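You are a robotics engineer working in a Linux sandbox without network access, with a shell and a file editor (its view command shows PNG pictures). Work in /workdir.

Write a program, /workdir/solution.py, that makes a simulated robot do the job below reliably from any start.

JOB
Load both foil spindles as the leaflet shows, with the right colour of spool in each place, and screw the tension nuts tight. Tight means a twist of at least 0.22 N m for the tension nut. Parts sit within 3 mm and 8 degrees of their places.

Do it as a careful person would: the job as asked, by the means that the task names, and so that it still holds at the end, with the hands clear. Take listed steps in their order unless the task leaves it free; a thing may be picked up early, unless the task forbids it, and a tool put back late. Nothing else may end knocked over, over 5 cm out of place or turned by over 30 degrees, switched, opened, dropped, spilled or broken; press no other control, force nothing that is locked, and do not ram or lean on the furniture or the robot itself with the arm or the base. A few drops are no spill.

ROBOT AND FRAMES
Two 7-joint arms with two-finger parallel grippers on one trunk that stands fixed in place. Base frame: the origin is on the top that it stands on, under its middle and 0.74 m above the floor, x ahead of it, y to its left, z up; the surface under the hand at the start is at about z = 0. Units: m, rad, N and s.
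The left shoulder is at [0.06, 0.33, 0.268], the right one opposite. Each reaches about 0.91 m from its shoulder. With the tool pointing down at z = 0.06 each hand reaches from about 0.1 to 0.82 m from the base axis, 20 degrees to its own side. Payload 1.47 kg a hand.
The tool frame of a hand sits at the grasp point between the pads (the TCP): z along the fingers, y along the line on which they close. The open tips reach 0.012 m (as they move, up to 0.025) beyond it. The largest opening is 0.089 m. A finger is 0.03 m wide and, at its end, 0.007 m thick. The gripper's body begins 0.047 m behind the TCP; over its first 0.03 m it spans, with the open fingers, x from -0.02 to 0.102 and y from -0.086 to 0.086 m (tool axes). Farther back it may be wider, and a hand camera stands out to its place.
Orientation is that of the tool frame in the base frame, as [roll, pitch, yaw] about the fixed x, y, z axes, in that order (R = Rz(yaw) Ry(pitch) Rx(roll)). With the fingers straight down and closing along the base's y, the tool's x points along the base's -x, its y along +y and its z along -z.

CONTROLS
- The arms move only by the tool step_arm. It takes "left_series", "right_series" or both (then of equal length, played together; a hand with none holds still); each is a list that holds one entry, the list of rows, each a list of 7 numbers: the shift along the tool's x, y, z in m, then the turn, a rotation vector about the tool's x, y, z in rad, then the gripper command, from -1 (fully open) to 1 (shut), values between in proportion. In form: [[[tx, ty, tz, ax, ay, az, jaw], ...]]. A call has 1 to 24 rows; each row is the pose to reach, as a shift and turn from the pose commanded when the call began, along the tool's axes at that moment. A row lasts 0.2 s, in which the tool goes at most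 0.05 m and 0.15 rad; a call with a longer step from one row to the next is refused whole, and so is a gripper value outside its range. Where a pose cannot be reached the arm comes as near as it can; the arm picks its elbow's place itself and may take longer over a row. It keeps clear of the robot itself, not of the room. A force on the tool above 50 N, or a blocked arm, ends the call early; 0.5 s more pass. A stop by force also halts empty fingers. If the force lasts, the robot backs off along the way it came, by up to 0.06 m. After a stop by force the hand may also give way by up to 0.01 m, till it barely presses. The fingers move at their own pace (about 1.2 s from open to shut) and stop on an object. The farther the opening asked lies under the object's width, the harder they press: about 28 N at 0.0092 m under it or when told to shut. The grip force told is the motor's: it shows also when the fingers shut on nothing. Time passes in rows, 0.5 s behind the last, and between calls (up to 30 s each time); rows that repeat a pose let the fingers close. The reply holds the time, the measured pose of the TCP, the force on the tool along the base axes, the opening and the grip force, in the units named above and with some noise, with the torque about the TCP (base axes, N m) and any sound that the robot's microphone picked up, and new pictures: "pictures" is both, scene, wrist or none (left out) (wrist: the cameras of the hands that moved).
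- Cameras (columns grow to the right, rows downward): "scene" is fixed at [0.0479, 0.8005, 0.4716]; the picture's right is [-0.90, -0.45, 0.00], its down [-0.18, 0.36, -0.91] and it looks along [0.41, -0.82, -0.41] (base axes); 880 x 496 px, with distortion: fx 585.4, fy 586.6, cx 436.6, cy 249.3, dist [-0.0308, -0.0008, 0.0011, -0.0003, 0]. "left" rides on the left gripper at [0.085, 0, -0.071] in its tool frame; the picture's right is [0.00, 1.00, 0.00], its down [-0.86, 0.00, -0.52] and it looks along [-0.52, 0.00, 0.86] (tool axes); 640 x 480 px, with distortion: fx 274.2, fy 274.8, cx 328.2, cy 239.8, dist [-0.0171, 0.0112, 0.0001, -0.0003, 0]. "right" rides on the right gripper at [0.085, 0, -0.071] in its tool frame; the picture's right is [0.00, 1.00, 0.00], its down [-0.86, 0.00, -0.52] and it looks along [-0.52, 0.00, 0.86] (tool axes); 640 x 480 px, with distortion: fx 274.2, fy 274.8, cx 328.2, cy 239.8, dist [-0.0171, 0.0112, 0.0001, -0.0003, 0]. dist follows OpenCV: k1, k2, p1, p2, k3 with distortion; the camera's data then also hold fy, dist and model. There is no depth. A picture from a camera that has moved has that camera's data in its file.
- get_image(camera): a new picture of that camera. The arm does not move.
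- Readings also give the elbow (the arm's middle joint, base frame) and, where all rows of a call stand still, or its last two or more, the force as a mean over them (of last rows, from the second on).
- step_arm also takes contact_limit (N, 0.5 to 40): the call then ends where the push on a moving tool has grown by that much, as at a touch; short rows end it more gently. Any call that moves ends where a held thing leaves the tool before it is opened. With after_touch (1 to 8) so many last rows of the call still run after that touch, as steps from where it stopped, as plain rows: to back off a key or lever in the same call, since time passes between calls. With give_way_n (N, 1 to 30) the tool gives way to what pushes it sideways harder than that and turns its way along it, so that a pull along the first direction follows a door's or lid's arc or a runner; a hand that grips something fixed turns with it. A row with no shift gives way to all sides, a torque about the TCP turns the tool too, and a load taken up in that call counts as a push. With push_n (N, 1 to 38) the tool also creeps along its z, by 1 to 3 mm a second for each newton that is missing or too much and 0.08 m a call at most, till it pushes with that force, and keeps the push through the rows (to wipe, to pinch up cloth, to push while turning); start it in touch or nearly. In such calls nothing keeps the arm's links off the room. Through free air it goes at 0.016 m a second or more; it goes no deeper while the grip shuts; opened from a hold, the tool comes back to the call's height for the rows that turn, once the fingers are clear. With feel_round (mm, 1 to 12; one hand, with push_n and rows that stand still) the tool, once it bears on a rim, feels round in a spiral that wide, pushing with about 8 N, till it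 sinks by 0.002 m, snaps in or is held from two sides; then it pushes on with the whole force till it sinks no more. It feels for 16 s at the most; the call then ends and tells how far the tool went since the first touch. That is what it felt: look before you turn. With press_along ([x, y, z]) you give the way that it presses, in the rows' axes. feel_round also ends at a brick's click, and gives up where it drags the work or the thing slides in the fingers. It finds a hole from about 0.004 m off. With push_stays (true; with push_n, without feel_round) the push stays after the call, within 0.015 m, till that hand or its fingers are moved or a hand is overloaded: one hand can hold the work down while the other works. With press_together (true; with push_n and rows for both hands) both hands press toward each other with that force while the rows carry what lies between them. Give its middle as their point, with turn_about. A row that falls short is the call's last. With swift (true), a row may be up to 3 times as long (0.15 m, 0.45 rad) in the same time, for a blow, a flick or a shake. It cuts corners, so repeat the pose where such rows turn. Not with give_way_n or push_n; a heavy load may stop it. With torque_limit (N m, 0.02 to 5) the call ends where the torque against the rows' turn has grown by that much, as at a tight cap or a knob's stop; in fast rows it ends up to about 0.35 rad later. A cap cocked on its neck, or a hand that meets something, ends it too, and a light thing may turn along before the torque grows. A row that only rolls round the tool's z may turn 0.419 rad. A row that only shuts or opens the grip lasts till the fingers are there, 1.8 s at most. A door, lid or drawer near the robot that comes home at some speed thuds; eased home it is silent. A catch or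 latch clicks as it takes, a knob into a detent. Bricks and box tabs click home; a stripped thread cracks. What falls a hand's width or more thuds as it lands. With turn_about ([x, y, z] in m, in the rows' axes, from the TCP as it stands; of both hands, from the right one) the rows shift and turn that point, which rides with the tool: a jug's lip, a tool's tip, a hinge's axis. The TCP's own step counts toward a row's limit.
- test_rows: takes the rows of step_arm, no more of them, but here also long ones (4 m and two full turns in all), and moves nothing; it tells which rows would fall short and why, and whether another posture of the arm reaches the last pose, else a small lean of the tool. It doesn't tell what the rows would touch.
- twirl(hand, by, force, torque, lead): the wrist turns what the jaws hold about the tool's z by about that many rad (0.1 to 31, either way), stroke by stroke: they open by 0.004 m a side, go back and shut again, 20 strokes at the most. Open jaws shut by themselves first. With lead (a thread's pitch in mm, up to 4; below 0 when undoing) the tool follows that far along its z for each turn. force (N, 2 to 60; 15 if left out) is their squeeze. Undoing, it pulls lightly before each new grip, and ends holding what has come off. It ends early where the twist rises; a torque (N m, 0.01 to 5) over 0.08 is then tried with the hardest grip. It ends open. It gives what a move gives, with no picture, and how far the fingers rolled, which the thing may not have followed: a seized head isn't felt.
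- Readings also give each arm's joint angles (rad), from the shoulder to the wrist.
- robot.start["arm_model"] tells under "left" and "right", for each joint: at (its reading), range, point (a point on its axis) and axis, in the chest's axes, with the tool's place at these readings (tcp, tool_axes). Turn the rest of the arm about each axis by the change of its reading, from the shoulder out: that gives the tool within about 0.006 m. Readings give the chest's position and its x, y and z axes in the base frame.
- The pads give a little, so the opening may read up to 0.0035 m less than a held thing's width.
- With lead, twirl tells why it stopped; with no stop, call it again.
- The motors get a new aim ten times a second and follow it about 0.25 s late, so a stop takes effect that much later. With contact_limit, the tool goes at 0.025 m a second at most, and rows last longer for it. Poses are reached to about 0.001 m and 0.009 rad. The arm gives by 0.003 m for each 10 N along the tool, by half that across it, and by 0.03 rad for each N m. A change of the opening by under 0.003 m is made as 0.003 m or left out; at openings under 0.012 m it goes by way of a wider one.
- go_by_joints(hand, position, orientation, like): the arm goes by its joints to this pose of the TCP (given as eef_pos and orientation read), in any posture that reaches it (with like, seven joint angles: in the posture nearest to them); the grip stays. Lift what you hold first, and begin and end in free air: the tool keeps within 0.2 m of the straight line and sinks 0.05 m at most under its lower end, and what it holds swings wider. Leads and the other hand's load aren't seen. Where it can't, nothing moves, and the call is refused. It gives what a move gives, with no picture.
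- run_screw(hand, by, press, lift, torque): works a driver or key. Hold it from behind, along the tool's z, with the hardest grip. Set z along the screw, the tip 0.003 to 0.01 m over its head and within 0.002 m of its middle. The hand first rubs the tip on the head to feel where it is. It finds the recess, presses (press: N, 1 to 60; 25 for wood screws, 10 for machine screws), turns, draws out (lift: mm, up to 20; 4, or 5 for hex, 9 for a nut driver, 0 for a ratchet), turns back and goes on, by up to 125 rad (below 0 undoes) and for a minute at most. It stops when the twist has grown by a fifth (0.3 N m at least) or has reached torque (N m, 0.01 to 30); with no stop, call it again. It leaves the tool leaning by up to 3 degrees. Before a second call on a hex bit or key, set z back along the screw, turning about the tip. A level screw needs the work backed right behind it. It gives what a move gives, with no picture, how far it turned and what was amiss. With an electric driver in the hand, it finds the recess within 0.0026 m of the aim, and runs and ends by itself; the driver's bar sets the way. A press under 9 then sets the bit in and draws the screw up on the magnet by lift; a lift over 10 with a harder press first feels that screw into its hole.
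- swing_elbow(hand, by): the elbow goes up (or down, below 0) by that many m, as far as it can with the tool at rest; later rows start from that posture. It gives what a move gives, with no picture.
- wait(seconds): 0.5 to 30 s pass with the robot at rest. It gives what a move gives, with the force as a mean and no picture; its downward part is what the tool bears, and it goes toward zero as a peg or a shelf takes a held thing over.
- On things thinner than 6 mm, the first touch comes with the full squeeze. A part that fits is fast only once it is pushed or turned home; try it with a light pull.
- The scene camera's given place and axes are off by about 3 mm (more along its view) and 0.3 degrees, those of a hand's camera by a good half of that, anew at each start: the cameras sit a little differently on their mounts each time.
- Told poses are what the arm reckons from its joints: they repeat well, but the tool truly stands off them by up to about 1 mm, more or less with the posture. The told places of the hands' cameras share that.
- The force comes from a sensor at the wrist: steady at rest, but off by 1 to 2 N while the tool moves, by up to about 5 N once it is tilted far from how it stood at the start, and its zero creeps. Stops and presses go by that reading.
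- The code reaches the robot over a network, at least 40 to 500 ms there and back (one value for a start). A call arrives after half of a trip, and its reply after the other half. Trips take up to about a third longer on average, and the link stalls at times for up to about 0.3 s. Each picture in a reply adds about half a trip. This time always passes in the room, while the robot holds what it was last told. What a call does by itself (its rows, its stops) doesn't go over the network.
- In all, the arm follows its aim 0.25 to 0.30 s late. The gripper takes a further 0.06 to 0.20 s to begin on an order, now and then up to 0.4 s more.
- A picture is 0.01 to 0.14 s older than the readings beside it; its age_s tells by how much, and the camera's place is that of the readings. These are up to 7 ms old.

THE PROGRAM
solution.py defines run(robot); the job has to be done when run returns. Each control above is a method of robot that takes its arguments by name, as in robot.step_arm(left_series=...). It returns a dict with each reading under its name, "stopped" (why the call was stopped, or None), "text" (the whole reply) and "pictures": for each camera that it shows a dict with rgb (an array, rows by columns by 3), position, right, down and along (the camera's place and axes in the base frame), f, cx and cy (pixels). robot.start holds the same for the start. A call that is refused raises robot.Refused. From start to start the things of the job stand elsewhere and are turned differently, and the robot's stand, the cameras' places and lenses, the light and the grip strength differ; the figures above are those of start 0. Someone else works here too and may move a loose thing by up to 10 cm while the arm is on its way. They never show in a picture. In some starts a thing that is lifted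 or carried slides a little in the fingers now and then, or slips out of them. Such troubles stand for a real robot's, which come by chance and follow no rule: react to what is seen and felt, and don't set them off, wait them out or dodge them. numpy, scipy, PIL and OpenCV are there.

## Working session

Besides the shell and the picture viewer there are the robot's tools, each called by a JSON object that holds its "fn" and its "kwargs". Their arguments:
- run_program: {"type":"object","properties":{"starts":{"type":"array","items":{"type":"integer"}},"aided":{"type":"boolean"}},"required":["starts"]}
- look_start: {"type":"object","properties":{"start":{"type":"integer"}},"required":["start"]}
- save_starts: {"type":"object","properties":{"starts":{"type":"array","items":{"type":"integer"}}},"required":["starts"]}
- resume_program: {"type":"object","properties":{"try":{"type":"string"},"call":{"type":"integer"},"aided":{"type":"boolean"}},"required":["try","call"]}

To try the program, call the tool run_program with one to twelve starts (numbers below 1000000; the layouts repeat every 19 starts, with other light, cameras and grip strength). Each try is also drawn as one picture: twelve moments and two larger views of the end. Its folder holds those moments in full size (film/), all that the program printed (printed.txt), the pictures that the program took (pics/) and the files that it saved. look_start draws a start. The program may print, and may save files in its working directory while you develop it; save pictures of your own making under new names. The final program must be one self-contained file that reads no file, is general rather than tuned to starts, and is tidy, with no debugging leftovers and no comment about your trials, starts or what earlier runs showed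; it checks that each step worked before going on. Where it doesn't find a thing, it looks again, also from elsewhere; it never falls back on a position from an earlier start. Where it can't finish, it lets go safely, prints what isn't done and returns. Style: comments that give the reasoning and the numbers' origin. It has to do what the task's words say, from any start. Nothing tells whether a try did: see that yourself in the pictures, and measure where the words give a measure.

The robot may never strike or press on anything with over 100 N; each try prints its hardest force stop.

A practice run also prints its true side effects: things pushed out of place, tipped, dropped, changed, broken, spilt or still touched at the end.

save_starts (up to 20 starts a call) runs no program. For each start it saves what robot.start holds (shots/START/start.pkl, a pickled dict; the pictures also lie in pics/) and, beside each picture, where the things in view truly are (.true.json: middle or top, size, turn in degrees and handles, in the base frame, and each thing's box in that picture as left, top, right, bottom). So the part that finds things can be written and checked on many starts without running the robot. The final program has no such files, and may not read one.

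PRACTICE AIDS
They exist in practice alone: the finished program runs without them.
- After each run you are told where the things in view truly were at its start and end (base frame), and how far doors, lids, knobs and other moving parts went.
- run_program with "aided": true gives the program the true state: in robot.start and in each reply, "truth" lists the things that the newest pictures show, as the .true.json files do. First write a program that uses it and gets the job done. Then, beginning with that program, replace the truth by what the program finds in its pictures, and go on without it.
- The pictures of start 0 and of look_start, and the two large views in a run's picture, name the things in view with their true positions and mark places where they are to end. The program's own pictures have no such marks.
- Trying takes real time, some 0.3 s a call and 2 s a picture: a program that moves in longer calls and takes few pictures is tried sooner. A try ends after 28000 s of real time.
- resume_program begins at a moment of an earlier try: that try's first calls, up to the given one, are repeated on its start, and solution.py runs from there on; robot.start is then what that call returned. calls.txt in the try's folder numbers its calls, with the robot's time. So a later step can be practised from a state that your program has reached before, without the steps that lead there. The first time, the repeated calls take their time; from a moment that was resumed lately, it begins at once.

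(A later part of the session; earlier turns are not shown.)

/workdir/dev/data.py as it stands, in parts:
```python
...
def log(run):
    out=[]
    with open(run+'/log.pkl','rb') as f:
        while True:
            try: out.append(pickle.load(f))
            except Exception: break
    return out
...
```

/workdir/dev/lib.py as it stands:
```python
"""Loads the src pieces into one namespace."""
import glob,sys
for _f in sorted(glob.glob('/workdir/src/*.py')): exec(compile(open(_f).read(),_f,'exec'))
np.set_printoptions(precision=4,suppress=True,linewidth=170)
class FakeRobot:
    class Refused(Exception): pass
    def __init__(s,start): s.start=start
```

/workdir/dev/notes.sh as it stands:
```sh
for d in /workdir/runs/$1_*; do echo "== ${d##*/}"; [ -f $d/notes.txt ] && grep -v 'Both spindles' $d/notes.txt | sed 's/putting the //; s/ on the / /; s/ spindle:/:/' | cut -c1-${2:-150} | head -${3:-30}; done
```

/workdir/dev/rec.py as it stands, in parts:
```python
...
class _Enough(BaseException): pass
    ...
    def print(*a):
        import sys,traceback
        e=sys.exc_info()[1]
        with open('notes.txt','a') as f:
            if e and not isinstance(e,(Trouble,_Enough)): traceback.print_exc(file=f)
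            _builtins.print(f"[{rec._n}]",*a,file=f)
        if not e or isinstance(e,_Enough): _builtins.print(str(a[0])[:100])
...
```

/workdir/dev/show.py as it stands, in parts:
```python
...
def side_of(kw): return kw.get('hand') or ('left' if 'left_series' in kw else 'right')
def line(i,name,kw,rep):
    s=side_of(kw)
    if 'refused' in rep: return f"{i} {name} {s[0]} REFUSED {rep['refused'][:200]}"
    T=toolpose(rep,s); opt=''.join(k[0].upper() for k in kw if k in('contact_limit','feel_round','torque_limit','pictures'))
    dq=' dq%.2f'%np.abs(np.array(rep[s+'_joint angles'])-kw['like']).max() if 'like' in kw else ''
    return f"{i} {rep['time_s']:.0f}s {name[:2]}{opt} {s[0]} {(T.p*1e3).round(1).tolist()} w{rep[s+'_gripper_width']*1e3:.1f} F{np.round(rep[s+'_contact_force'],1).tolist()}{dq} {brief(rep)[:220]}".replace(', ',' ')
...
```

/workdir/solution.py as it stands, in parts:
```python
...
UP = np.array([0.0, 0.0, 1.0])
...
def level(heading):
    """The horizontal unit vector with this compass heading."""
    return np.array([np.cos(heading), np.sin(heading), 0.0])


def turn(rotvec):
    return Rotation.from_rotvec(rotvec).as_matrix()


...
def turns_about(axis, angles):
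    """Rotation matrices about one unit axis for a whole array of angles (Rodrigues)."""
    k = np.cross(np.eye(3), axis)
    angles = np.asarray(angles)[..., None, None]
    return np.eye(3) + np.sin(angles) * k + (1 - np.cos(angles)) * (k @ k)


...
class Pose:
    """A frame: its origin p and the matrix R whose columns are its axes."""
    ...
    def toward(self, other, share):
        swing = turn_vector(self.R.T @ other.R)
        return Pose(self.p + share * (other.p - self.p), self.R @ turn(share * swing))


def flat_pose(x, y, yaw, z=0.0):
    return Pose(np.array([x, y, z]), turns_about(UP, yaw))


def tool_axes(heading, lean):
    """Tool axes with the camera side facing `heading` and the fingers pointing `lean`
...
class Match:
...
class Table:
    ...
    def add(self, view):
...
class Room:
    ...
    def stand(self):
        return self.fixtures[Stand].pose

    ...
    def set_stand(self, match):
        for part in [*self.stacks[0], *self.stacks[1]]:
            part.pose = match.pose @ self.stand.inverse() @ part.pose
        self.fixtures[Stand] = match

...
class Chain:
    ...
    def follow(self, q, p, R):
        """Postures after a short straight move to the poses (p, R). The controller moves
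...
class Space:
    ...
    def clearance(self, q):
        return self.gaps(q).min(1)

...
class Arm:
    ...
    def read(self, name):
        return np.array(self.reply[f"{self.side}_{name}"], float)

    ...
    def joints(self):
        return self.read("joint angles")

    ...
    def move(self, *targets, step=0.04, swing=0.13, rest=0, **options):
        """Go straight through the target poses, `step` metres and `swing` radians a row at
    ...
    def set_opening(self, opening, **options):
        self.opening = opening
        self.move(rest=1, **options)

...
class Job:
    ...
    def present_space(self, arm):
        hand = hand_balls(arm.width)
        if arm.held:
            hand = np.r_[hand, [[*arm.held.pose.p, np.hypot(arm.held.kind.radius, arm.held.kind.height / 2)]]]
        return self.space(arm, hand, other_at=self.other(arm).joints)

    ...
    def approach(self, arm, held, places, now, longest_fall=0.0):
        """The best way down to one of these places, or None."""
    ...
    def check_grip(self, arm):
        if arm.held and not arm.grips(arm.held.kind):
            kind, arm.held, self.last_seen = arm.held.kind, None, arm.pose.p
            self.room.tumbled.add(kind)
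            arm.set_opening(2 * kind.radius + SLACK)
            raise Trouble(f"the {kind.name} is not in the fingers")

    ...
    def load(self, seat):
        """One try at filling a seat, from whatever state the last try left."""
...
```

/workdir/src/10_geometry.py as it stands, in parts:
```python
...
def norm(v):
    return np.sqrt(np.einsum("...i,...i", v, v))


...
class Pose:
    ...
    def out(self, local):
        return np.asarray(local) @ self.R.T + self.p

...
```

View /workdir/runs/019_start122/film.png

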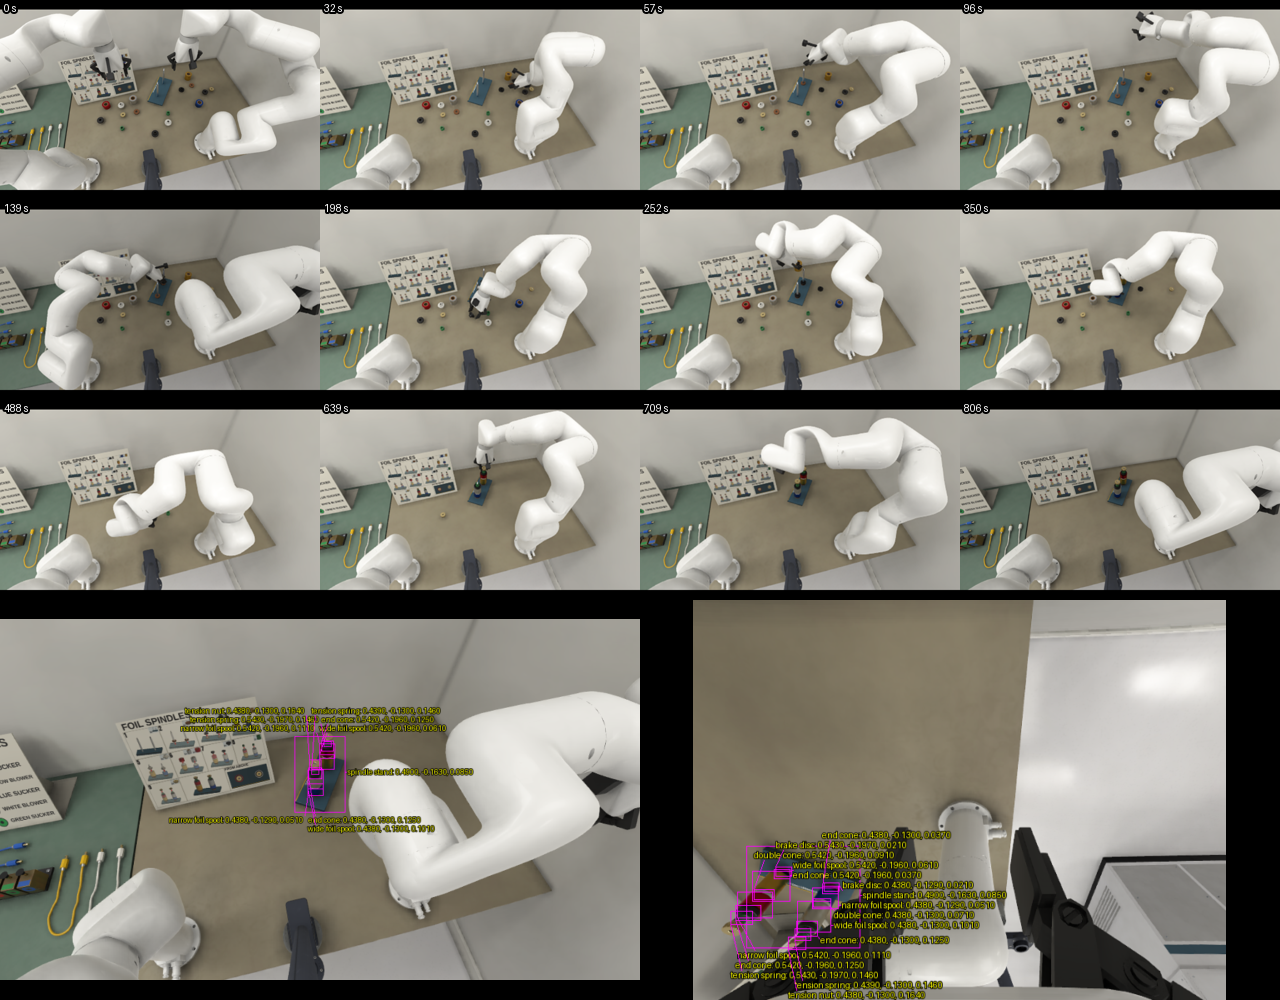

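```bash
cd /workdir && cat dev/data.py | head -40; cat > dev/t50.py <<'EOF'
"""slips, sounds, peak forces and nut strokes of a run"""
from show import *
for d in sorted(glob.glob('/workdir/runs/%s_*'%sys.argv[1])):
    L=log(d); out=[]; fmax=0; tq=''
    for i,(name,kw,rep) in enumerate(L[1:],1):
        if 'refused' in rep: continue
        s=side_of(kw); fmax=max(fmax,np.linalg.norm(rep[s+'_contact_force']))
        t=rep['text']
        if 'left the tool' in t or 'sound' in t or 'thud' in t or 'crack' in t: out.append(line(i,name,kw,rep)[:170])
        if kw.get('torque_limit') in (0.3,0.5): tq+=('T' if kw['torque_limit']==0.3 else 'F')+('+' if rep['stopped'] else '-')
    print(d.split('/')[-1],'Fmax %.0f'%fmax,tq,'zmax %.2f'%max(rep[side_of(kw)+'_eef_pos'][2] for n,kw,rep in L[1:] if 'refused' not in rep))
    for o in out: print('   ',o)
EOF
cd dev; python3 t50.py 018; python3 t50.py 019
```

```text
import pickle, glob, os, json, cv2, numpy as np
def log(run):
    out=[]
    with open(run+'/log.pkl','rb') as f:
        while True:
            try: out.append(pickle.load(f))
            except Exception: break
    return out
def index(run):
    p=run+'/index.pkl'
    cache='/tmp/idx_'+os.path.basename(run)+'.pkl'
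    if os.path.exists(cache): return pickle.load(open(cache,'rb'))
    d={int(cv2.imread(f).astype('int64').sum()):f for f in sorted(glob.glob(run+'/pics/*.png'))}
    pickle.dump(d,open(cache,'wb')); return d
def shots(run,cams=('left','right')):
    """(call number, camera, picture dict, reply, file)"""
    idx=index(run); out=[]
    for n,(name,kw,r) in enumerate(log(run)):
        for c,p in (r.get('pictures') or {}).items():
            if c in cams and p['sum'] in idx: out.append((n,c,p,r,idx[p['sum']]))
    return out
def pic(s):
    p=dict(s[2]); p['rgb']=cv2.imread(s[4])[...,::-1].copy(); return p
def startno(run): return int(run.split('start')[-1])
SURVEYS=sorted(glob.glob('/workdir/runs/01[012]_start*'),key=startno)
def truths():
    cache='/workdir/dev/truths.pkl'
    if os.path.exists(cache): return pickle.load(open(cache,'rb'))
    T={}
    for run in SURVEYS:
        L=T.setdefault(startno(run)%19,[])
        for name,kw,r in log(run):
            for t in r.get('truth') or []:
                if not any(u['name']==t['name'] and np.hypot(*np.subtract(u['centre'],t['centre'])[:2])<0.02 for u in L): L.append(t)
    for f in glob.glob('/workdir/shots/*/pics/*.true.json'):
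        L=T[int(f.split('/')[3])%19]
        for t in json.load(open(f))['things']:
            if not any(u['name']==t['name'] and np.hypot(*np.subtract(u['centre'],t['centre'])[:2])<0.02 for u in L): L.append(t)
    pickle.dump(T,open(cache,'wb')); return T
018_start102 Fmax 5 T+F+T+F+ zmax 0.64
018_start105 Fmax 6 T+F+T+F+ zmax 1.07
018_start109 Fmax 6 T+F+T+F+ zmax 0.88
    52 104s stC l [398.6 37.7 85.4] w14.3 F[0.3 0.0 0.0] stopped in row 19 (left hand): the held thing left the tool
    252 472s st l [408.5 410.5 95.8] w0.0 F[-0.6 0.8 -0.1] stopped in row 4 (left hand): the held thing left the tool
018_start112 Fmax 5 T+F+T+F+ zmax 0.60
018_start95 Fmax 4 T+F+T+F- zmax 0.51
018_start96 Fmax 5 T+F+T+F+ zmax 1.07
    312 712s st l [203.6 204.0 95.9] w0.0 F[0.8 0.2 -0.4] stopped in row 4 (left hand): the held thing left the tool
018_start98 Fmax 5 T+F-T+F+ zmax 0.60
018_start99 Fmax 6 T+F-T+F- zmax 0.60
019_start116 Fmax 5 T+F+T+F+ zmax 0.77
019_start119 Fmax 4 T+F+T+F+ zmax 0.57
019_start120 Fmax 7 T+F+T+F+ zmax 0.69
019_start122 Fmax 5 T+F-T+F+ zmax 0.73
    81 161s st r [465.1 -322.5 89.3] w22.4 F[-0.1 0.6 -0.4] stopped in row 4 (right hand): the held thing left the tool
019_start123 Fmax 5 T+F-T+F+ zmax 0.58
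019_start125 Fmax 12 T+F+T+F+ zmax 0.87
    255 567s st r [554.9 139.5 87.7] w0.0 F[1.3 -1.3 -0.4] stopped in row 4 (right hand): the held thing left the tool
019_start126 Fmax 4 T+F+T+F+ zmax 0.51
019_start127 Fmax 3 T+F+T+F+ zmax 0.57
019_start129 Fmax 5 T+F+T+F+ zmax 0.57
019_start130 Fmax 6 T+F+T+F- zmax 0.60
    129 273s st r [565.9 -170.8 101.8] w28.8 F[0.0 -0.3 -0.5] stopped in row 4 (right hand): the held thing left the tool
019_start132 Fmax 6 T+F+T+F+ zmax 0.85
```

```bash
cd /workdir && cat > dev/inject.py <<'EOF'

# Practice only: provoke the rare cases (a part that lands on its side, a stand that isn't where it was).
_pick, _find_tip, _load = Job.pick, Job.find_tip, Job.load
def _luck(self):
    if not hasattr(self,'luck'):
        self.luck=np.random.default_rng(int(abs(self.robot.start['left_eef_pos'][0])*1e4)); self.dropped=set(); self.moves=set()
    return self.luck
def _pick2(self, approach):
    _pick(self, approach)
    arm, kind = approach.arm, approach.held.kind
    if kind not in self.dropped and _luck(self).random() < _P_DROP:
        self.dropped.add(kind)
        lean = np.arcsin(arm.aim.R[2,0])
        for a in (1.2, 1.0, 0.8, 0.6):
            goal = Pose(arm.aim.p+0.01*UP, arm.aim.R @ turn([0, (-a if lean>0.1 else a), 0]))
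            q, sp, ok = arm.joints[None], self.present_space(arm), True
            for s in np.linspace(0,1,14):
                P = arm.aim.toward(goal,s); q,fine = arm.chain.follow(q,P.p[None],P.R[None]); ok &= bool(fine[0] and sp.clearance(q)[0]>0.003)
            if ok:
                arm.move(goal); break
        print('INJECT drop', kind.name, a, ok)
        arm.set_opening(2*kind.radius+0.02); arm.set_opening(0)
        self.check_grip(arm)
def _shift(self):
    r=_luck(self); s=self.room.stand
    self.room.set_stand(Match(Pose(s.p+r.uniform(0.03,0.09)*level(r.uniform(0,6.3)), turns_about(UP,r.uniform(-.2,.2))@s.R),*[getattr(self.room.fixtures[Stand],k) for k in('score','seen','length')]))
def _find_tip2(self, view, spindle):
    if 'early' not in self.moves and _luck(self).random()<_P_MOVE:
        self.moves.add('early'); _shift(self); print('INJECT stand early')
    tip=_find_tip(self,view,spindle)
    return tip
Job.pick, Job.find_tip = _pick2, _find_tip2
EOF
cat src/*.py > solution.py; echo "_P_DROP=0.3; _P_MOVE=0.2; _LIMIT=1800" >> solution.py; cat dev/inject.py dev/rec.py >> solution.py; python3 -c "exec(open('/workdir/solution.py').read())"
```

```text
(no output)
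```

{"fn": "run_program", "kwargs": {"starts": [135,138,139,145,146,148], "aided": true}}

```text
start 135: the program ran to its end; ended at 106 s after 64 calls; force stops 0; side effects: none; picture: runs/020_start135/film.png
truly, at the start (base frame, m): spindle stand middle [0.444, -0.035, 0.085], turned -86.0 degrees; brake disc middle [0.36, 0.343, 0.005], turned -30.0 degrees; end cone middle [0.159, 0.043, 0.011], turned -55.0 degrees; wide foil spool middle [0.553, -0.209, 0.025], turned 108.0 degrees; double cone middle [0.291, 0.084, 0.017], turned -24.0 degrees; narrow foil spool middle [0.311, 0.211, 0.015], turned -163.0 degrees; end cone middle [0.217, 0.179, 0.011], turned -72.0 degrees; tension spring middle [0.415, 0.173, 0.01], turned 36.0 degrees; brake disc middle [0.325, 0.015, 0.005], turned -164.0 degrees; end cone middle [0.358, -0.284, 0.011], turned -9.0 degrees; narrow foil spool middle [0.429, -0.238, 0.015], turned -19.0 degrees; double cone middle [0.497, -0.325, 0.017], turned -152.0 degrees; wide foil spool middle [0.576, 0.052, 0.025], turned 17.0 degrees; end cone middle [0.241, -0.261, 0.011], turned -93.0 degrees; tension spring middle [0.203, -0.338, 0.01], turned -94.0 degrees; tension nut middle [0.257, 0.368, 0.008], turned 121.0 degrees
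truly, at the end (base frame, m): spindle stand middle [0.444, -0.035, 0.085], turned -86.0 degrees; brake disc middle [0.271, -0.121, 0.005], turned 15.0 degrees; end cone middle [0.159, 0.043, 0.011], turned -55.0 degrees; wide foil spool middle [0.553, -0.209, 0.025], turned 108.0 degrees; double cone middle [0.291, 0.084, 0.017], turned -24.0 degrees; narrow foil spool middle [0.311, 0.211, 0.015], turned -163.0 degrees; end cone middle [0.217, 0.179, 0.011], turned -72.0 degrees; tension spring middle [0.415, 0.173, 0.01], turned 36.0 degrees; brake disc middle [0.325, 0.015, 0.005], turned -164.0 degrees; end cone middle [0.358, -0.284, 0.011], turned -9.0 degrees; narrow foil spool middle [0.429, -0.238, 0.015], turned -19.0 degrees; double cone middle [0.497, -0.325, 0.017], turned -152.0 degrees; wide foil spool middle [0.576, 0.052, 0.025], turned 17.0 degrees; end cone middle [0.241, -0.261, 0.011], turned -93.0 degrees; tension spring middle [0.203, -0.338, 0.01], turned -94.0 degrees; tension nut middle [0.257, 0.368, 0.008], turned 121.0 degrees
Not done: putting the brake disc on the left spindle; putting the brake disc on the right spindle; p

start 138: the program ran to its end; ended at 140 s after 77 calls; force stops 0; side effects: none; picture: runs/020_start138/film.png
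truly, at the start (base frame, m): spindle stand middle [0.44, 0.099, 0.085], turned 166.0 degrees; brake disc middle [0.243, 0.242, 0.005], turned 143.0 degrees; end cone middle [0.227, 0.13, 0.011], turned -117.0 degrees; wide foil spool middle [0.459, -0.095, 0.025], turned 178.0 degrees; double cone middle [0.182, 0.381, 0.017], turned 78.0 degrees; narrow foil spool middle [0.36, 0.327, 0.015], turned -107.0 degrees; end cone middle [0.234, 0.463, 0.011], turned -119.0 degrees; tension spring middle [0.392, 0.451, 0.01], turned 169.0 degrees; brake disc middle [0.225, -0.25, 0.005], turned 136.0 degrees; end cone middle [0.211, 0.056, 0.011], turned -176.0 degrees; narrow foil spool middle [0.565, -0.119, 0.015], turned 89.0 degrees; wide foil spool middle [0.349, 0.238, 0.025], turned 146.0 degrees; tension spring middle [0.412, -0.038, 0.01], turned -8.0 degrees; tension nut middle [0.304, 0.462, 0.008], turned -156.0 degrees; tension nut middle [0.335, -0.099, 0.008], turned 135.0 degrees; spindle leaflet middle [0.538, 0.46, 0.133], turned -91.0 degrees
truly, at the end (base frame, m): spindle stand middle [0.44, 0.099, 0.085], turned 166.0 degrees; brake disc middle [0.303, -0.008, 0.005], turned -108.0 degrees; end cone middle [0.227, 0.13, 0.011], turned -117.0 degrees; wide foil spool middle [0.459, -0.095, 0.025], turned 178.0 degrees; double cone middle [0.182, 0.381, 0.017], turned 78.0 degrees; narrow foil spool middle [0.36, 0.327, 0.015], turned -107.0 degrees; end cone middle [0.234, 0.463, 0.011], turned -119.0 degrees; tension spring middle [0.392, 0.451, 0.01], turned 169.0 degrees; brake disc middle [0.225, -0.25, 0.005], turned 136.0 degrees; end cone middle [0.211, 0.056, 0.011], turned -176.0 degrees; narrow foil spool middle [0.565, -0.119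, 0.015], turned 89.0 degrees; double cone middle [0.134, -0.042, 0.017], turned 67.0 degrees; wide foil spool middle [0.349, 0.238, 0.025], turned 146.0 degrees; end cone middle [0.128, -0.125, 0.011], turned -101.0 degrees; tension spring middle [0.412, -0.038, 0.01], turned -8.0 degrees; tension nut middle [0.304, 0.462, 0.008], turned -156.0 degrees
Not done: putting the brake disc on the left spindle; putting the brake disc on the right spindle; p

start 139: the program ran to its end; ended at 134 s after 71 calls; force stops 0; side effects: none; picture: runs/020_start139/film.png
truly, at the start (base frame, m): spindle stand middle [0.518, -0.146, 0.085], turned 92.0 degrees; brake disc middle [0.325, -0.075, 0.005], turned -123.0 degrees; end cone middle [0.263, 0.057, 0.011], turned -61.0 degrees; wide foil spool middle [0.351, -0.26, 0.025], turned -73.0 degrees; double cone middle [0.31, 0.274, 0.017], turned 25.0 degrees; narrow foil spool middle [0.407, 0.161, 0.015], turned -72.0 degrees; end cone middle [0.223, 0.134, 0.011], turned -95.0 degrees; tension spring middle [0.422, -0.056, 0.01], turned 107.0 degrees; brake disc middle [0.26, -0.39, 0.005], turned -18.0 degrees; end cone middle [0.391, -0.546, 0.011], turned -59.0 degrees; narrow foil spool middle [0.415, -0.431, 0.015], turned 77.0 degrees; double cone middle [0.51, -0.336, 0.017], turned 73.0 degrees; wide foil spool middle [0.394, 0.057, 0.025], turned 44.0 degrees; end cone middle [0.264, -0.455, 0.011], turned -89.0 degrees; tension spring middle [0.249, -0.139, 0.01], turned 0.0 degrees; tension nut middle [0.338, 0.194, 0.008], turned -93.0 degrees
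truly, at the end (base frame, m): spindle stand middle [0.518, -0.146, 0.085], turned 92.0 degrees; brake disc middle [0.283, -0.048, 0.005], turned 104.0 degrees; end cone middle [0.263, 0.057, 0.011], turned -61.0 degrees; wide foil spool middle [0.351, -0.26, 0.025], turned -73.0 degrees; double cone middle [0.31, 0.274, 0.017], turned 25.0 degrees; narrow foil spool middle [0.407, 0.161, 0.015], turned -72.0 degrees; end cone middle [0.223, 0.134, 0.011], turned -95.0 degrees; tension spring middle [0.422, -0.056, 0.01], turned 107.0 degrees; brake disc middle [0.26, -0.39, 0.005], turned -18.0 degrees; end cone middle [0.391, -0.546, 0.011], turned -59.0 degrees; narrow foil spool middle [0.415, -0.431, 0.015], turned 77.0 degrees; double cone middle [0.51, -0.336, 0.017], turned 73.0 degrees; wide foil spool middle [0.394, 0.057, 0.025], turned 44.0 degrees; end cone middle [0.264, -0.455, 0.011], turned -89.0 degrees; tension spring middle [0.249, -0.139, 0.01], turned 0.0 degrees; tension nut middle [0.338, 0.194, 0.008], turned -93.0 degrees
Not done: putting the brake disc on the left spindle; putting the brake disc on the right spindle; p

start 145: the program ran to its end; ended at 116 s after 72 calls; force stops 0; side effects: none; picture: runs/020_start145/film.png
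truly, at the start (base frame, m): spindle stand middle [0.484, 0.05, 0.085], turned -161.0 degrees; brake disc middle [0.286, -0.033, 0.005], turned 70.0 degrees; end cone middle [0.304, 0.328, 0.011], turned 124.0 degrees; wide foil spool middle [0.556, -0.115, 0.025], turned 66.0 degrees; double cone middle [0.302, 0.129, 0.017], turned 132.0 degrees; narrow foil spool middle [0.463, 0.317, 0.015], turned -135.0 degrees; end cone middle [0.198, 0.379, 0.011], turned -121.0 degrees; tension spring middle [0.206, 0.11, 0.01], turned 88.0 degrees; brake disc middle [0.479, -0.354, 0.005], turned 10.0 degrees; end cone middle [0.337, -0.349, 0.011], turned 24.0 degrees; narrow foil spool middle [0.547, -0.234, 0.015], turned -28.0 degrees; double cone middle [0.324, -0.18, 0.017], turned 39.0 degrees; wide foil spool middle [0.415, 0.205, 0.025], turned 106.0 degrees; tension spring middle [0.431, -0.142, 0.01], turned 172.0 degrees; tension nut middle [0.294, 0.214, 0.008], turned -30.0 degrees; tension nut middle [0.409, -0.329, 0.008], turned -173.0 degrees
truly, at the end (base frame, m): 
Not done: putting the brake disc on the left spindle; putting the brake disc on the right spindle; p

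start 146: the program ran to its end; ended at 118 s after 73 calls; force stops 0; side effects: none; picture: runs/020_start146/film.png
truly, at the start (base frame, m): 
truly, at the end (base frame, m): 
Not done: putting the brake disc on the left spindle; putting the brake disc on the right spindle; p

start 148: the program ran to its end; ended at 116 s after 69 calls; force stops 0; side effects: none; picture: runs/020_start148/film.png
truly, at the start (base frame, m): 
truly, at the end (base frame, m): 
Not done: putting the brake disc on the left spindle; putting the brake disc on the right spindle; p
```

```bash
cd /workdir && head -20 runs/020_start135/notes.txt
```

```text
Traceback (most recent call last):
  File "solution.py", line 1874, in persist
    step(*args)
    ~~~~^^^^^^^
  File "solution.py", line 1783, in load
    self.fetch(seat)
    ~~~~~~~~~~^^^^^^
  File "solution.py", line 1775, in fetch
    self.pick(approach)
    ~~~~~~~~~^^^^^^^^^^
  File "solution.py", line 1911, in _pick2
    if kind not in self.dropped and _luck(self).random() < _P_DROP:
                   ^^^^^^^^^^^^
AttributeError: 'Job' object has no attribute 'dropped'
[16] putting the brake disc on the left spindle: 'Job' object has no attribute 'dropped'
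Traceback (most recent call last):
  File "solution.py", line 1874, in persist
    step(*args)
    ~~~~^^^^^^^
  File "solution.py", line 1789, in load
```

```bash
cd /workdir && python3 - <<'EOF'
s=open('dev/inject.py').read()
s=s.replace("; self.dropped=set(); self.moves=set()","").replace("Job.pick, Job.find_tip = _pick2","Job.dropped, Job.moves = set(), set()\nJob.pick, Job.find_tip = _pick2")
open('dev/inject.py','w').write(s)
EOF
cat > dev/build_inject.sh <<'EOF'
cd /workdir; cat src/*.py > solution.py; echo "_P_DROP=$1; _P_MOVE=$2; _LIMIT=$3" >> solution.py; cat dev/inject.py dev/rec.py >> solution.py; python3 -c "exec(open('/workdir/solution.py').read())"
EOF
bash dev/build_inject.sh 0.3 0.2 1800; python3 - <<'EOF'
exec(open('/workdir/solution.py').read())
import pickle,glob
class R: pass
r=R(); r.start=pickle.load(open(sorted(glob.glob('/workdir/shots/*/start.pkl'))[0],'rb'))
j=Job(r); j.room.fixtures[Stand]=Match(flat_pose(.4,0,0),.5,1,100); _shift(j); print(j.room.stand.p)
arm=j.arms[0]; q=arm.joints[None]; P=arm.aim
q,fine=arm.chain.follow(q,P.p[None],P.R[None]); print(fine, j.present_space(arm).clearance(q))
print((tool_axes(0,0.5)@turn([0,-0.3,0]))[2,0], np.sin(0.5))
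EOF
```

```text
[ 0.32697704 -0.00136527  0.        ]
[ True] [-0.2878216]
0.1986693307950612 0.479425538604203
```

{"fn": "run_program", "kwargs": {"starts": [135,138,139,145,146,148], "aided": true}}

```text
start 135: the program ran to its end; ended at 974 s after 442 calls; force stops 0; side effects: none; picture: runs/021_start135/film.png
truly, at the start (base frame, m): spindle stand middle [0.444, -0.035, 0.085], turned -86.0 degrees; brake disc middle [0.36, 0.343, 0.005], turned -30.0 degrees; end cone middle [0.159, 0.043, 0.011], turned -55.0 degrees; wide foil spool middle [0.553, -0.209, 0.025], turned 108.0 degrees; double cone middle [0.291, 0.084, 0.017], turned -24.0 degrees; narrow foil spool middle [0.311, 0.211, 0.015], turned -163.0 degrees; end cone middle [0.217, 0.179, 0.011], turned -72.0 degrees; tension spring middle [0.415, 0.173, 0.01], turned 36.0 degrees; brake disc middle [0.325, 0.015, 0.005], turned -164.0 degrees; end cone middle [0.358, -0.284, 0.011], turned -9.0 degrees; narrow foil spool middle [0.429, -0.238, 0.015], turned -19.0 degrees; double cone middle [0.497, -0.325, 0.017], turned -152.0 degrees; wide foil spool middle [0.576, 0.052, 0.025], turned 17.0 degrees; end cone middle [0.241, -0.261, 0.011], turned -93.0 degrees; tension spring middle [0.203, -0.338, 0.01], turned -94.0 degrees; tension nut middle [0.257, 0.368, 0.008], turned 121.0 degrees
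truly, at the end (base frame, m): spindle stand middle [0.444, -0.035, 0.085], turned -86.0 degrees; brake disc middle [0.448, -0.097, 0.021], turned -44.0 degrees; end cone middle [0.448, -0.097, 0.037], turned -101.0 degrees; wide foil spool middle [0.439, 0.028, 0.061], turned -138.0 degrees; double cone middle [0.439, 0.027, 0.091], turned -99.0 degrees; narrow foil spool middle [0.311, 0.211, 0.015], turned -163.0 degrees; end cone middle [0.217, 0.179, 0.011], turned -72.0 degrees; tension spring middle [0.415, 0.173, 0.01], turned 36.0 degrees; brake disc middle [0.44, 0.027, 0.021], turned -119.0 degrees; end cone middle [0.439, 0.028, 0.037], turned 32.0 degrees; narrow foil spool middle [0.449, -0.096, 0.051], turned -3.0 degrees; double cone middle [0.519, -0.434, 0.019], turned -81.0 degrees; wide foil spool middle [0.576, 0.052, 0.025], turned 17.0 degrees; end cone middle [0.241, -0.261, 0.011], turned -93.0 degrees; tension spring middle [0.203, -0.338, 0.01], turned -94.0 degrees; tension nut middle [0.257, 0.368, 0.008], turned 121.0 degrees
INJECT stand early
INJECT drop
INJECT drop
INJECT drop
Not done: putting the double cone on the right spindle; putting the red spool on the left spindle; p

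start 138: the program ran to its end; ended at 919 s after 418 calls; force stops 0; side effects: none; picture: runs/021_start138/film.png
truly, at the start (base frame, m): spindle stand middle [0.44, 0.099, 0.085], turned 166.0 degrees; brake disc middle [0.243, 0.242, 0.005], turned 143.0 degrees; end cone middle [0.227, 0.13, 0.011], turned -117.0 degrees; wide foil spool middle [0.459, -0.095, 0.025], turned 178.0 degrees; double cone middle [0.182, 0.381, 0.017], turned 78.0 degrees; narrow foil spool middle [0.36, 0.327, 0.015], turned -107.0 degrees; end cone middle [0.234, 0.463, 0.011], turned -119.0 degrees; tension spring middle [0.392, 0.451, 0.01], turned 169.0 degrees; brake disc middle [0.225, -0.25, 0.005], turned 136.0 degrees; end cone middle [0.211, 0.056, 0.011], turned -176.0 degrees; narrow foil spool middle [0.565, -0.119, 0.015], turned 89.0 degrees; wide foil spool middle [0.349, 0.238, 0.025], turned 146.0 degrees; tension spring middle [0.412, -0.038, 0.01], turned -8.0 degrees; tension nut middle [0.304, 0.462, 0.008], turned -156.0 degrees; tension nut middle [0.335, -0.099, 0.008], turned 135.0 degrees; spindle leaflet middle [0.538, 0.46, 0.133], turned -91.0 degrees
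truly, at the end (base frame, m): spindle stand middle [0.44, 0.1, 0.085], turned 166.0 degrees; brake disc middle [0.5, 0.084, 0.021], turned 124.0 degrees; end cone middle [0.5, 0.085, 0.037], turned -164.0 degrees; wide foil spool middle [0.5, 0.085, 0.061], turned 178.0 degrees; double cone middle [0.5, 0.084, 0.091], turned -27.0 degrees; narrow foil spool middle [0.5, 0.085, 0.111], turned 138.0 degrees; end cone middle [0.5, 0.085, 0.125], turned 165.0 degrees; tension spring middle [0.379, 0.114, 0.146], turned 82.0 degrees; brake disc middle [0.38, 0.114, 0.021], turned -118.0 degrees; end cone middle [0.379, 0.114, 0.125], turned 44.0 degrees; narrow foil spool middle [0.379, 0.114, 0.051], turned 75.0 degrees; double cone middle [0.379, 0.114, 0.071], turned 96.0 degrees; wide foil spool middle [0.379, 0.114, 0.101], turned -52.0 degrees; end cone middle [0.379, 0.115, 0.037], turned -45.0 degrees; tension spring middle [0.5, 0.085, 0.146], turned -38.0 degrees; tension nut middle [0.5, 0.085, 0.164], turned 162.0 degrees
INJECT stand early
INJECT drop
INJECT drop
INJECT drop
INJECT drop
Both spindles are loaded and tight.

start 139: the program ran to its end; ended at 1223 s after 531 calls; force stops 0; side effects: none; picture: runs/021_start139/film.png
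truly, at the start (base frame, m): spindle stand middle [0.518, -0.146, 0.085], turned 92.0 degrees; brake disc middle [0.325, -0.075, 0.005], turned -123.0 degrees; end cone middle [0.263, 0.057, 0.011], turned -61.0 degrees; wide foil spool middle [0.351, -0.26, 0.025], turned -73.0 degrees; double cone middle [0.31, 0.274, 0.017], turned 25.0 degrees; narrow foil spool middle [0.407, 0.161, 0.015], turned -72.0 degrees; end cone middle [0.223, 0.134, 0.011], turned -95.0 degrees; tension spring middle [0.422, -0.056, 0.01], turned 107.0 degrees; brake disc middle [0.26, -0.39, 0.005], turned -18.0 degrees; end cone middle [0.391, -0.546, 0.011], turned -59.0 degrees; narrow foil spool middle [0.415, -0.431, 0.015], turned 77.0 degrees; double cone middle [0.51, -0.336, 0.017], turned 73.0 degrees; wide foil spool middle [0.394, 0.057, 0.025], turned 44.0 degrees; end cone middle [0.264, -0.455, 0.011], turned -89.0 degrees; tension spring middle [0.249, -0.139, 0.01], turned 0.0 degrees; tension nut middle [0.338, 0.194, 0.008], turned -93.0 degrees
truly, at the end (base frame, m): spindle stand middle [0.522, -0.145, 0.085], turned 90.0 degrees; brake disc middle [0.522, -0.207, 0.021], turned 59.0 degrees; end cone middle [0.522, -0.083, 0.037], turned -76.0 degrees; wide foil spool middle [0.522, -0.207, 0.061], turned -31.0 degrees; double cone middle [0.522, -0.207, 0.091], turned -52.0 degrees; narrow foil spool middle [0.522, -0.207, 0.111], turned -141.0 degrees; end cone middle [0.523, -0.083, 0.125], turned -158.0 degrees; tension spring middle [0.523, -0.084, 0.146], turned 117.0 degrees; brake disc middle [0.523, -0.083, 0.021], turned -60.0 degrees; end cone middle [0.522, -0.207, 0.037], turned 11.0 degrees; narrow foil spool middle [0.522, -0.083, 0.051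], turned 117.0 degrees; double cone middle [0.523, -0.083, 0.071], turned 25.0 degrees; wide foil spool middle [0.523, -0.083, 0.101], turned -104.0 degrees; end cone middle [0.522, -0.207, 0.125], turned -76.0 degrees; tension spring middle [0.522, -0.208, 0.146], turned -32.0 degrees; tension nut middle [0.522, -0.084, 0.164], turned 74.0 degrees
INJECT stand early
INJECT drop
INJECT drop
INJECT drop
Not done: tightening the tension nut on the right spindle

start 145: the program ran to its end; ended at 503 s after 230 calls; force stops 0; side effects: none; picture: runs/021_start145/film.png
truly, at the start (base frame, m): spindle stand middle [0.484, 0.05, 0.085], turned -161.0 degrees; brake disc middle [0.286, -0.033, 0.005], turned 70.0 degrees; end cone middle [0.304, 0.328, 0.011], turned 124.0 degrees; wide foil spool middle [0.556, -0.115, 0.025], turned 66.0 degrees; double cone middle [0.302, 0.129, 0.017], turned 132.0 degrees; narrow foil spool middle [0.463, 0.317, 0.015], turned -135.0 degrees; end cone middle [0.198, 0.379, 0.011], turned -121.0 degrees; tension spring middle [0.206, 0.11, 0.01], turned 88.0 degrees; brake disc middle [0.479, -0.354, 0.005], turned 10.0 degrees; end cone middle [0.337, -0.349, 0.011], turned 24.0 degrees; narrow foil spool middle [0.547, -0.234, 0.015], turned -28.0 degrees; double cone middle [0.324, -0.18, 0.017], turned 39.0 degrees; wide foil spool middle [0.415, 0.205, 0.025], turned 106.0 degrees; tension spring middle [0.431, -0.142, 0.01], turned 172.0 degrees; tension nut middle [0.294, 0.214, 0.008], turned -30.0 degrees; tension nut middle [0.409, -0.329, 0.008], turned -173.0 degrees
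truly, at the end (base frame, m): spindle stand middle [0.484, 0.05, 0.085], turned -161.0 degrees; brake disc middle [0.542, 0.07, 0.021], turned 6.0 degrees; end cone middle [0.542, 0.07, 0.037], turned 75.0 degrees; wide foil spool middle [0.542, 0.071, 0.061], turned 66.0 degrees; double cone middle [0.394, 0.254, 0.019], turned 157.0 degrees; narrow foil spool middle [0.463, 0.317, 0.015], turned -135.0 degrees; end cone middle [0.198, 0.379, 0.011], turned -121.0 degrees; tension spring middle [0.206, 0.11, 0.01], turned 88.0 degrees; brake disc middle [0.425, 0.03, 0.021], turned 178.0 degrees; end cone middle [0.425, 0.029, 0.037], turned 128.0 degrees; narrow foil spool middle [0.424, 0.029, 0.051], turned -13.0 degrees; double cone middle [0.542, 0.071, 0.091], turned 54.0 degrees; wide foil spool middle [0.415, 0.205, 0.025], turned 106.0 degrees; end cone middle [0.269, -0.074, 0.02], turned 90.0 degrees; tension spring middle [0.431, -0.142, 0.01], turned 172.0 degrees; tension nut middle [0.294, 0.214, 0.008], turned -30.0 degrees
INJECT stand early
INJECT drop
INJECT drop
Not done: putting the double cone on the right spindle; putting the red spool on the left spindle; p

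start 146: the program ran to its end; ended at 1075 s after 489 calls; force stops 0; side effects: none; picture: runs/021_start146/film.png
truly, at the start (base frame, m): 
truly, at the end (base frame, m): spindle stand middle [0.546, -0.147, 0.085], turned 18.0 degrees; brake disc middle [0.487, -0.167, 0.021], turned -30.0 degrees; end cone middle [0.605, -0.129, 0.037], turned -118.0 degrees; wide foil spool middle [0.487, -0.166, 0.061], turned -47.0 degrees; double cone middle [0.487, -0.167, 0.091], turned 45.0 degrees; narrow foil spool middle [0.487, -0.167, 0.111], turned -112.0 degrees; end cone middle [0.605, -0.128, 0.125], turned 119.0 degrees; tension spring middle [0.605, -0.128, 0.146], turned -18.0 degrees; brake disc middle [0.605, -0.129, 0.021], turned 122.0 degrees; end cone middle [0.487, -0.166, 0.037], turned 177.0 degrees; narrow foil spool middle [0.605, -0.128, 0.051], turned -36.0 degrees; double cone middle [0.605, -0.128, 0.071], turned -178.0 degrees; wide foil spool middle [0.604, -0.127, 0.101], turned 42.0 degrees; end cone middle [0.487, -0.167, 0.125], turned -21.0 degrees; tension spring middle [0.486, -0.166, 0.146], turned 135.0 degrees; tension nut middle [0.605, -0.128, 0.164], turned 47.0 degrees
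INJECT drop
INJECT stand early
INJECT drop
INJECT drop
INJECT drop
Not done: putting the tension nut on the right spindle; tightening the tension nut on the right spin

start 148: the program ran to its end; ended at 792 s after 353 calls; force stops 0; side effects: none; picture: runs/021_start148/film.png
truly, at the start (base frame, m): 
truly, at the end (base frame, m): spindle stand middle [0.329, -0.175, 0.085], turned 164.0 degrees; brake disc middle [0.388, -0.192, 0.021], turned 137.0 degrees; end cone middle [0.388, -0.192, 0.037], turned -149.0 degrees; wide foil spool middle [0.388, -0.193, 0.061], turned -124.0 degrees; double cone middle [0.27, -0.158, 0.071], turned 152.0 degrees; narrow foil spool middle [0.388, -0.193, 0.111], turned -63.0 degrees; end cone middle [0.27, -0.158, 0.125], turned -78.0 degrees; tension spring middle [0.388, -0.193, 0.146], turned -18.0 degrees; brake disc middle [0.269, -0.158, 0.021], turned 39.0 degrees; end cone middle [0.269, -0.158, 0.037], turned -171.0 degrees; narrow foil spool middle [0.269, -0.158, 0.051], turned 72.0 degrees; double cone middle [0.388, -0.193, 0.091], turned -135.0 degrees; wide foil spool middle [0.27, -0.158, 0.101], turned -143.0 degrees; end cone middle [0.389, -0.192, 0.125], turned -43.0 degrees; tension spring middle [0.269, -0.159, 0.146], turned 91.0 degrees; tension nut middle [0.269, -0.158, 0.164], turned -115.0 degrees
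INJECT drop
INJECT drop
INJECT drop
INJECT stand early
Both spindles are loaded and tight.
```

```bash
cd /workdir; bash dev/notes.sh 021 110 50
```

```text
== 021_start135
[22] INJECT stand early
[24] brake disc left: the stand was not to be seen where it had been
[41] INJECT drop brake disc 0.6 True
[44] brake disc right: the brake disc is not in the fingers
[110] INJECT drop gold spool 1.2 True
[113] gold spool left: the gold spool is not in the fingers
[169] INJECT drop double cone 1.2 True
[172] double cone right: the double cone is not in the fingers
[201] double cone right: no double cone is to be seen
[237] double cone right: no double cone is to be seen
[265] double cone right: no double cone is to be seen
[301] double cone right: no double cone is to be seen
[331] double cone right: no double cone is to be seen
[360] double cone right: no double cone is to be seen
[397] double cone right: no double cone is to be seen
[423] double cone right: no way to take the double cone
[427] double cone right: no way to take the double cone
[432] double cone right: no way to take the double cone
[436] double cone right: no way to take the double cone
[442] Not done: double cone right spindle; putting the red spool on the left spindle; putting the silver spool
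== 021_start138
[26] INJECT stand early
[28] brake disc left: the stand was not to be seen where it had been
[58] INJECT drop end cone 1.2 True
[61] end cone left: the end cone is not in the fingers
[98] end cone right: the end cone needs another grip
[186] INJECT drop red spool 1.2 True
[189] red spool left: the red spool is not in the fingers
[214] INJECT drop silver spool 1.2 True
[217] silver spool right: the silver spool is not in the fingers
[266] end cone right: the end cone needs another grip
[308] INJECT drop tension spring 1.2 True
[311] tension spring right: the tension spring is not in the fingers
== 021_start139
[19] INJECT stand early
[22] brake disc left: the stand was not to be seen where it had been
[160] INJECT drop red spool 1.2 True
[163] red spool left: the red spool is not in the fingers
[167] red spool left: the red spool is not as it was seen before
[192] INJECT drop silver spool 1.2 True
[195] silver spool right: the silver spool is not in the fingers
[202] silver spool right: the silver spool is not as it was seen before
[301] INJECT drop tension nut 0.6 True
[304] tension nut left: the tension nut is not in the fingers
[361] tension nut right: the tension nut is not as it was seen before
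[378] tension nut right: the tension nut is not to be seen in its place
[398] tension nut right: the tension nut is not to be seen in its place
[408] tension nut right: no way to take the tension nut
[415] tension nut right: no way to take the tension nut
[421] tension nut right: no way to take the tension nut
[443] tightening the tension nut right: the nut is not to be seen on its stud
[447] tightening the tension nut right: the nut is not to be seen on its stud
[451] tightening the tension nut right: the nut is not to be seen on its stud
[455] tightening the tension nut right: the nut is not to be seen on its stud
[459] tightening the tension nut right: the nut is not to be seen on its stud
[463] tightening the tension nut right: the nut is not to be seen on its stud
[470] tightening the tension nut right: the nut is not to be seen on its stud
[474] tightening the tension nut right: the nut is not to be seen on its stud
[480] tightening the tension nut right: the nut is not to be seen on its stud
[485] tightening the tension nut right: the nut is not to be seen on its stud
[491] tightening the tension nut right: the nut is not to be seen on its stud
[529] tightening the tension nut right: the nut is not tight yet
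[531] Not done: tightening the tension nut right spindle
== 021_start145
[38] INJECT stand early
[40] brake disc right: the stand was not to be seen where it had been
[72] INJECT drop end cone 0.6 False
[75] end cone right: the end cone is not in the fingers
[91] end cone right: the end cone needs another grip
[155] INJECT drop double cone 1.2 True
[158] double cone left: the double cone is not in the fingers
[181] double cone right: no way to take the double cone
[185] double cone right: no way to take the double cone
[189] double cone right: no way to take the double cone
[193] double cone right: no way to take the double cone
[198] double cone right: no way to take the double cone
[202] double cone right: no way to take the double cone
[206] double cone right: no way to take the double cone
[210] double cone right: no way to take the double cone
[214] double cone right: no way to take the double cone
[218] double cone right: no way to take the double cone
[223] double cone right: no way to take the double cone
[227] double cone right: no way to take the double cone
[230] Not done: double cone right spindle; putting the red spool on the left spindle; putting the silver spool
== 021_start146
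[16] INJECT drop brake disc 1.2 True
[19] brake disc left: the brake disc is not in the fingers
[51] INJECT stand early
[53] brake disc right: the stand was not to be seen where it had been
[189] INJECT drop silver spool 1.2 True
[192] silver spool right: the silver spool is not in the fingers
[237] INJECT drop end cone 1.0 True
[240] end cone right: the end cone is not in the fingers
[259] end cone right: the end cone needs another grip
[318] INJECT drop tension nut 0.6 False
[321] tension nut left: the tension nut is not in the fingers
[389] tension nut right: the tension nut is not in the fingers
[399] tension nut right: the tension nut is not in the fingers
[403] tension nut right: the tension nut is not as it was seen before
[417] tension nut right: the tension nut is not to be seen in its place
[431] tension nut right: the tension nut is not as it was seen before
[433] tension nut right: the tension nut is not as it was seen before
[436] tension nut right: the tension nut is not as it was seen before
[441] tension nut right: no way to take the tension nut
[445] tension nut right: the tension nut is not as it was seen before
[449] tension nut right: the tension nut is not as it was seen before
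[456] tension nut right: the tension nut is not as it was seen before
[487] tension nut right: the tension nut is no longer between the fingers
[489] Not done: tension nut right spindle; tightening the tension nut on the right spindle
== 021_start148
[33] INJECT drop brake disc 0.6 False
[36] brake disc right: the brake disc is not in the fingers
[197] INJECT drop end cone 1.0 True
[200] end cone right: the end cone is not in the fingers
[225] INJECT drop tension spring 1.2 True
[228] tension spring left: the tension spring is not in the fingers
[255] INJECT stand early
[257] tension spring right: the stand was not to be seen where it had been
```

```bash
cd /workdir && cat dev/replay.py dev/vis.py dev/sub.py
```

```text
"""Runs a try's own solution.py again on its logged replies."""
import os; os.environ['OMP_NUM_THREADS']=os.environ['OPENBLAS_NUM_THREADS']='1'
from data import *
import types,sys
np.set_printoptions(precision=4,suppress=True,linewidth=170)
class End(BaseException): pass
class Replay:
    class Refused(Exception): pass
    def __init__(s,run,until=1e9): s.L=log(run); s.idx=index(run); s.n=0; s.until=until; s.start=s.get(0)
    def get(s,n):
        r=dict(s.L[n][2])
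        if r.get('pictures'): r['pictures']={c:{**p,'rgb':cv2.imread(s.idx[p['sum']])[...,::-1].copy()} for c,p in r['pictures'].items() if p['sum'] in s.idx}
        return r
    def __getattr__(s,name):
        def f(**kw):
            s.n+=1
            if s.n>=min(len(s.L),s.until): raise End()
            n,k,r=s.L[s.n]
            if n!=name or set(k)!=set(kw) or 'like' in k and np.abs(np.subtract(k['like'],kw['like'])).max()>0.01: print('DIVERGED at',s.n); raise End()
            if 'refused' in r: raise s.Refused(r['refused'])
            return s.get(s.n)
        return f
def rundir(t): return glob.glob('/workdir/runs/'+t.replace('/','_start'))[0]
def load(t,until=1e9):
    run=rundir(t); m=types.ModuleType('sol'); sys.modules['sol']=m
    exec(compile(open(run+'/solution.py').read().split('_LIMIT=')[0],run+'/solution.py','exec'),m.__dict__)
    return m,Replay(run,until)
def play(job):
    try: job.run()
    except End: pass
    return job
from lib import *
def toolpose(reply,side): return Pose(np.array(reply[side+'_eef_pos']),Rotation.from_euler('xyz',reply[side+'_orientation']).as_matrix())
def overlay(view,items,box=None,scale=2,text=None,field=False):
    im=view.rgb[...,::-1].astype(np.uint8)
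    if field: im=cv2.cvtColor((255*norm(view.edge_field(0))).clip(0,255).astype(np.uint8),cv2.COLOR_GRAY2BGR)
    x0,y0,x1,y1=[int(v) for v in (box if box is not None else (0,0,*view.size))]
    im=cv2.warpAffine(im,np.float32([[scale,0,(0.5-x0)*scale-0.5],[0,scale,(0.5-y0)*scale-0.5]]),(int(round((x1-x0)*scale)),int(round((y1-y0)*scale))),flags=cv2.INTER_CUBIC)
    for it in items:
        shape,pose=it[:2]; pts=view.trace(shape,pose,it[3] if len(it)>3 else ())[0]
        for p in view.project(pts):
            u,v=((p-[x0,y0]+0.5)*scale-0.5).round().astype(int)
            if 0<=v<im.shape[0] and 0<=u<im.shape[1]: im[v:v+1+(scale>3),u:u+1+(scale>3)]=(255,0,255)
        if len(it)>2 and it[2]: cv2.putText(im,it[2],tuple(((view.project(pose.p)-[x0,y0])*scale+[-25,-18]).astype(int)),0,0.4,(0,0,255))
    if text: cv2.putText(im,text,(2,11),0,0.38,(0,255,255))
    return im
def around(view,items,text=None,size=200,margin=1.3,**k):
    px=view.project(items[0][1].out(items[0][0].edges(items[0][1].into(view.camera.p))[:,:3])); c=(px.max(0)+px.min(0))/2; h=int(max(np.ptp(px,axis=0).max()/2*margin,8)); c=c.astype(int)
    return cv2.resize(overlay(view,items,(c[0]-h,c[1]-h,c[0]+h,c[1]+h),size/2/h,text,**k),(size,size))
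def sheet(ims,cols,out='/workdir/dev/a.png'):
    ims=list(ims)
    while len(ims)%cols: ims.append(0*ims[0])
    cv2.imwrite(out,np.vstack([np.hstack(ims[i:i+cols]) for i in range(0,len(ims),cols)]))
import data
def survey_views(run):
    """Views of an old survey run with finger-calibrated mounts."""
    L=data.log(run); out=[]
    for side in HANDS:
        S=data.shots(run,(side,)); R=[s[3] if side+'_eef_pos' in s[3] else L[s[0]-1][2] for s in S]
        P=[data.pic(s) for s in S]; T=[toolpose(r,side) for r in R]; V=[View(p) for p in P]
        M=[fit(v,Fingers,t,freedom(0.005*t.R.T),pull=0.01).pose.inverse()@v.camera for v,t in zip(V,T)]
        M=[M[k] for k in (0,2,3)]
        mount=Pose(np.median([m.p for m in M],0),Rotation.from_matrix([m.R for m in M]).mean().as_matrix())
        for k,(p,t,r) in enumerate(zip(P,T,R)):
            v=View(p,t@mount,Fingers.hiders(t,0.089)+list(MAST),table_tone(run,side)); v.side=side; v.tool=t; v.reply=r; v.k=k; out.append(v)
    return out
def true_parts(lay):
    out=[]; n={'wide foil spool':[GOLD,SILVER],'narrow foil spool':[RED,BLUE]}
    for t in data.truths()[lay]:
        k={'brake disc':[DISC],'end cone':[CONE],'double cone':[DOUBLE],'tension spring':[SPRING],'tension nut':[NUT],**n}.get(t['name'])
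        if k: out.append(Part(k[0],Pose(np.array(t['centre']),attitude(0,np.radians(t['tilt'])))))
    return out

import functools
@functools.cache
def table_tone(run,side):
    st=dict(data.log(run)[0][2]); st['pictures']={side:{**st['pictures'][side],'rgb':cv2.imread(run+'/pics/000_%s.png'%side)[...,::-1]}}
    a=Arm(FakeRobot(st),side); a.view([]); return a.table_tone
def sub(f,a,b):
    f='/workdir/'+f if not f.startswith('/') else f
    s=open(f).read(); assert s.count(a)==1,(f,a,s.count(a)); open(f,'w').write(s.replace(a,b))
G,T,V,F,A,C,H,J=['src/%s.py'%n for n in '10_geometry 20_things 30_view 35_find 40_arm 50_control 55_holds 60_job'.split()]
def between(f,a,b,new):
    f='/workdir/'+f; s=open(f).read(); assert s.count(a)==1,(a,s.count(a)); i=s.index(a); j=s.index(b,i+1) if b else len(s); open(f,'w').write(s[:i]+new+s[j:])
```

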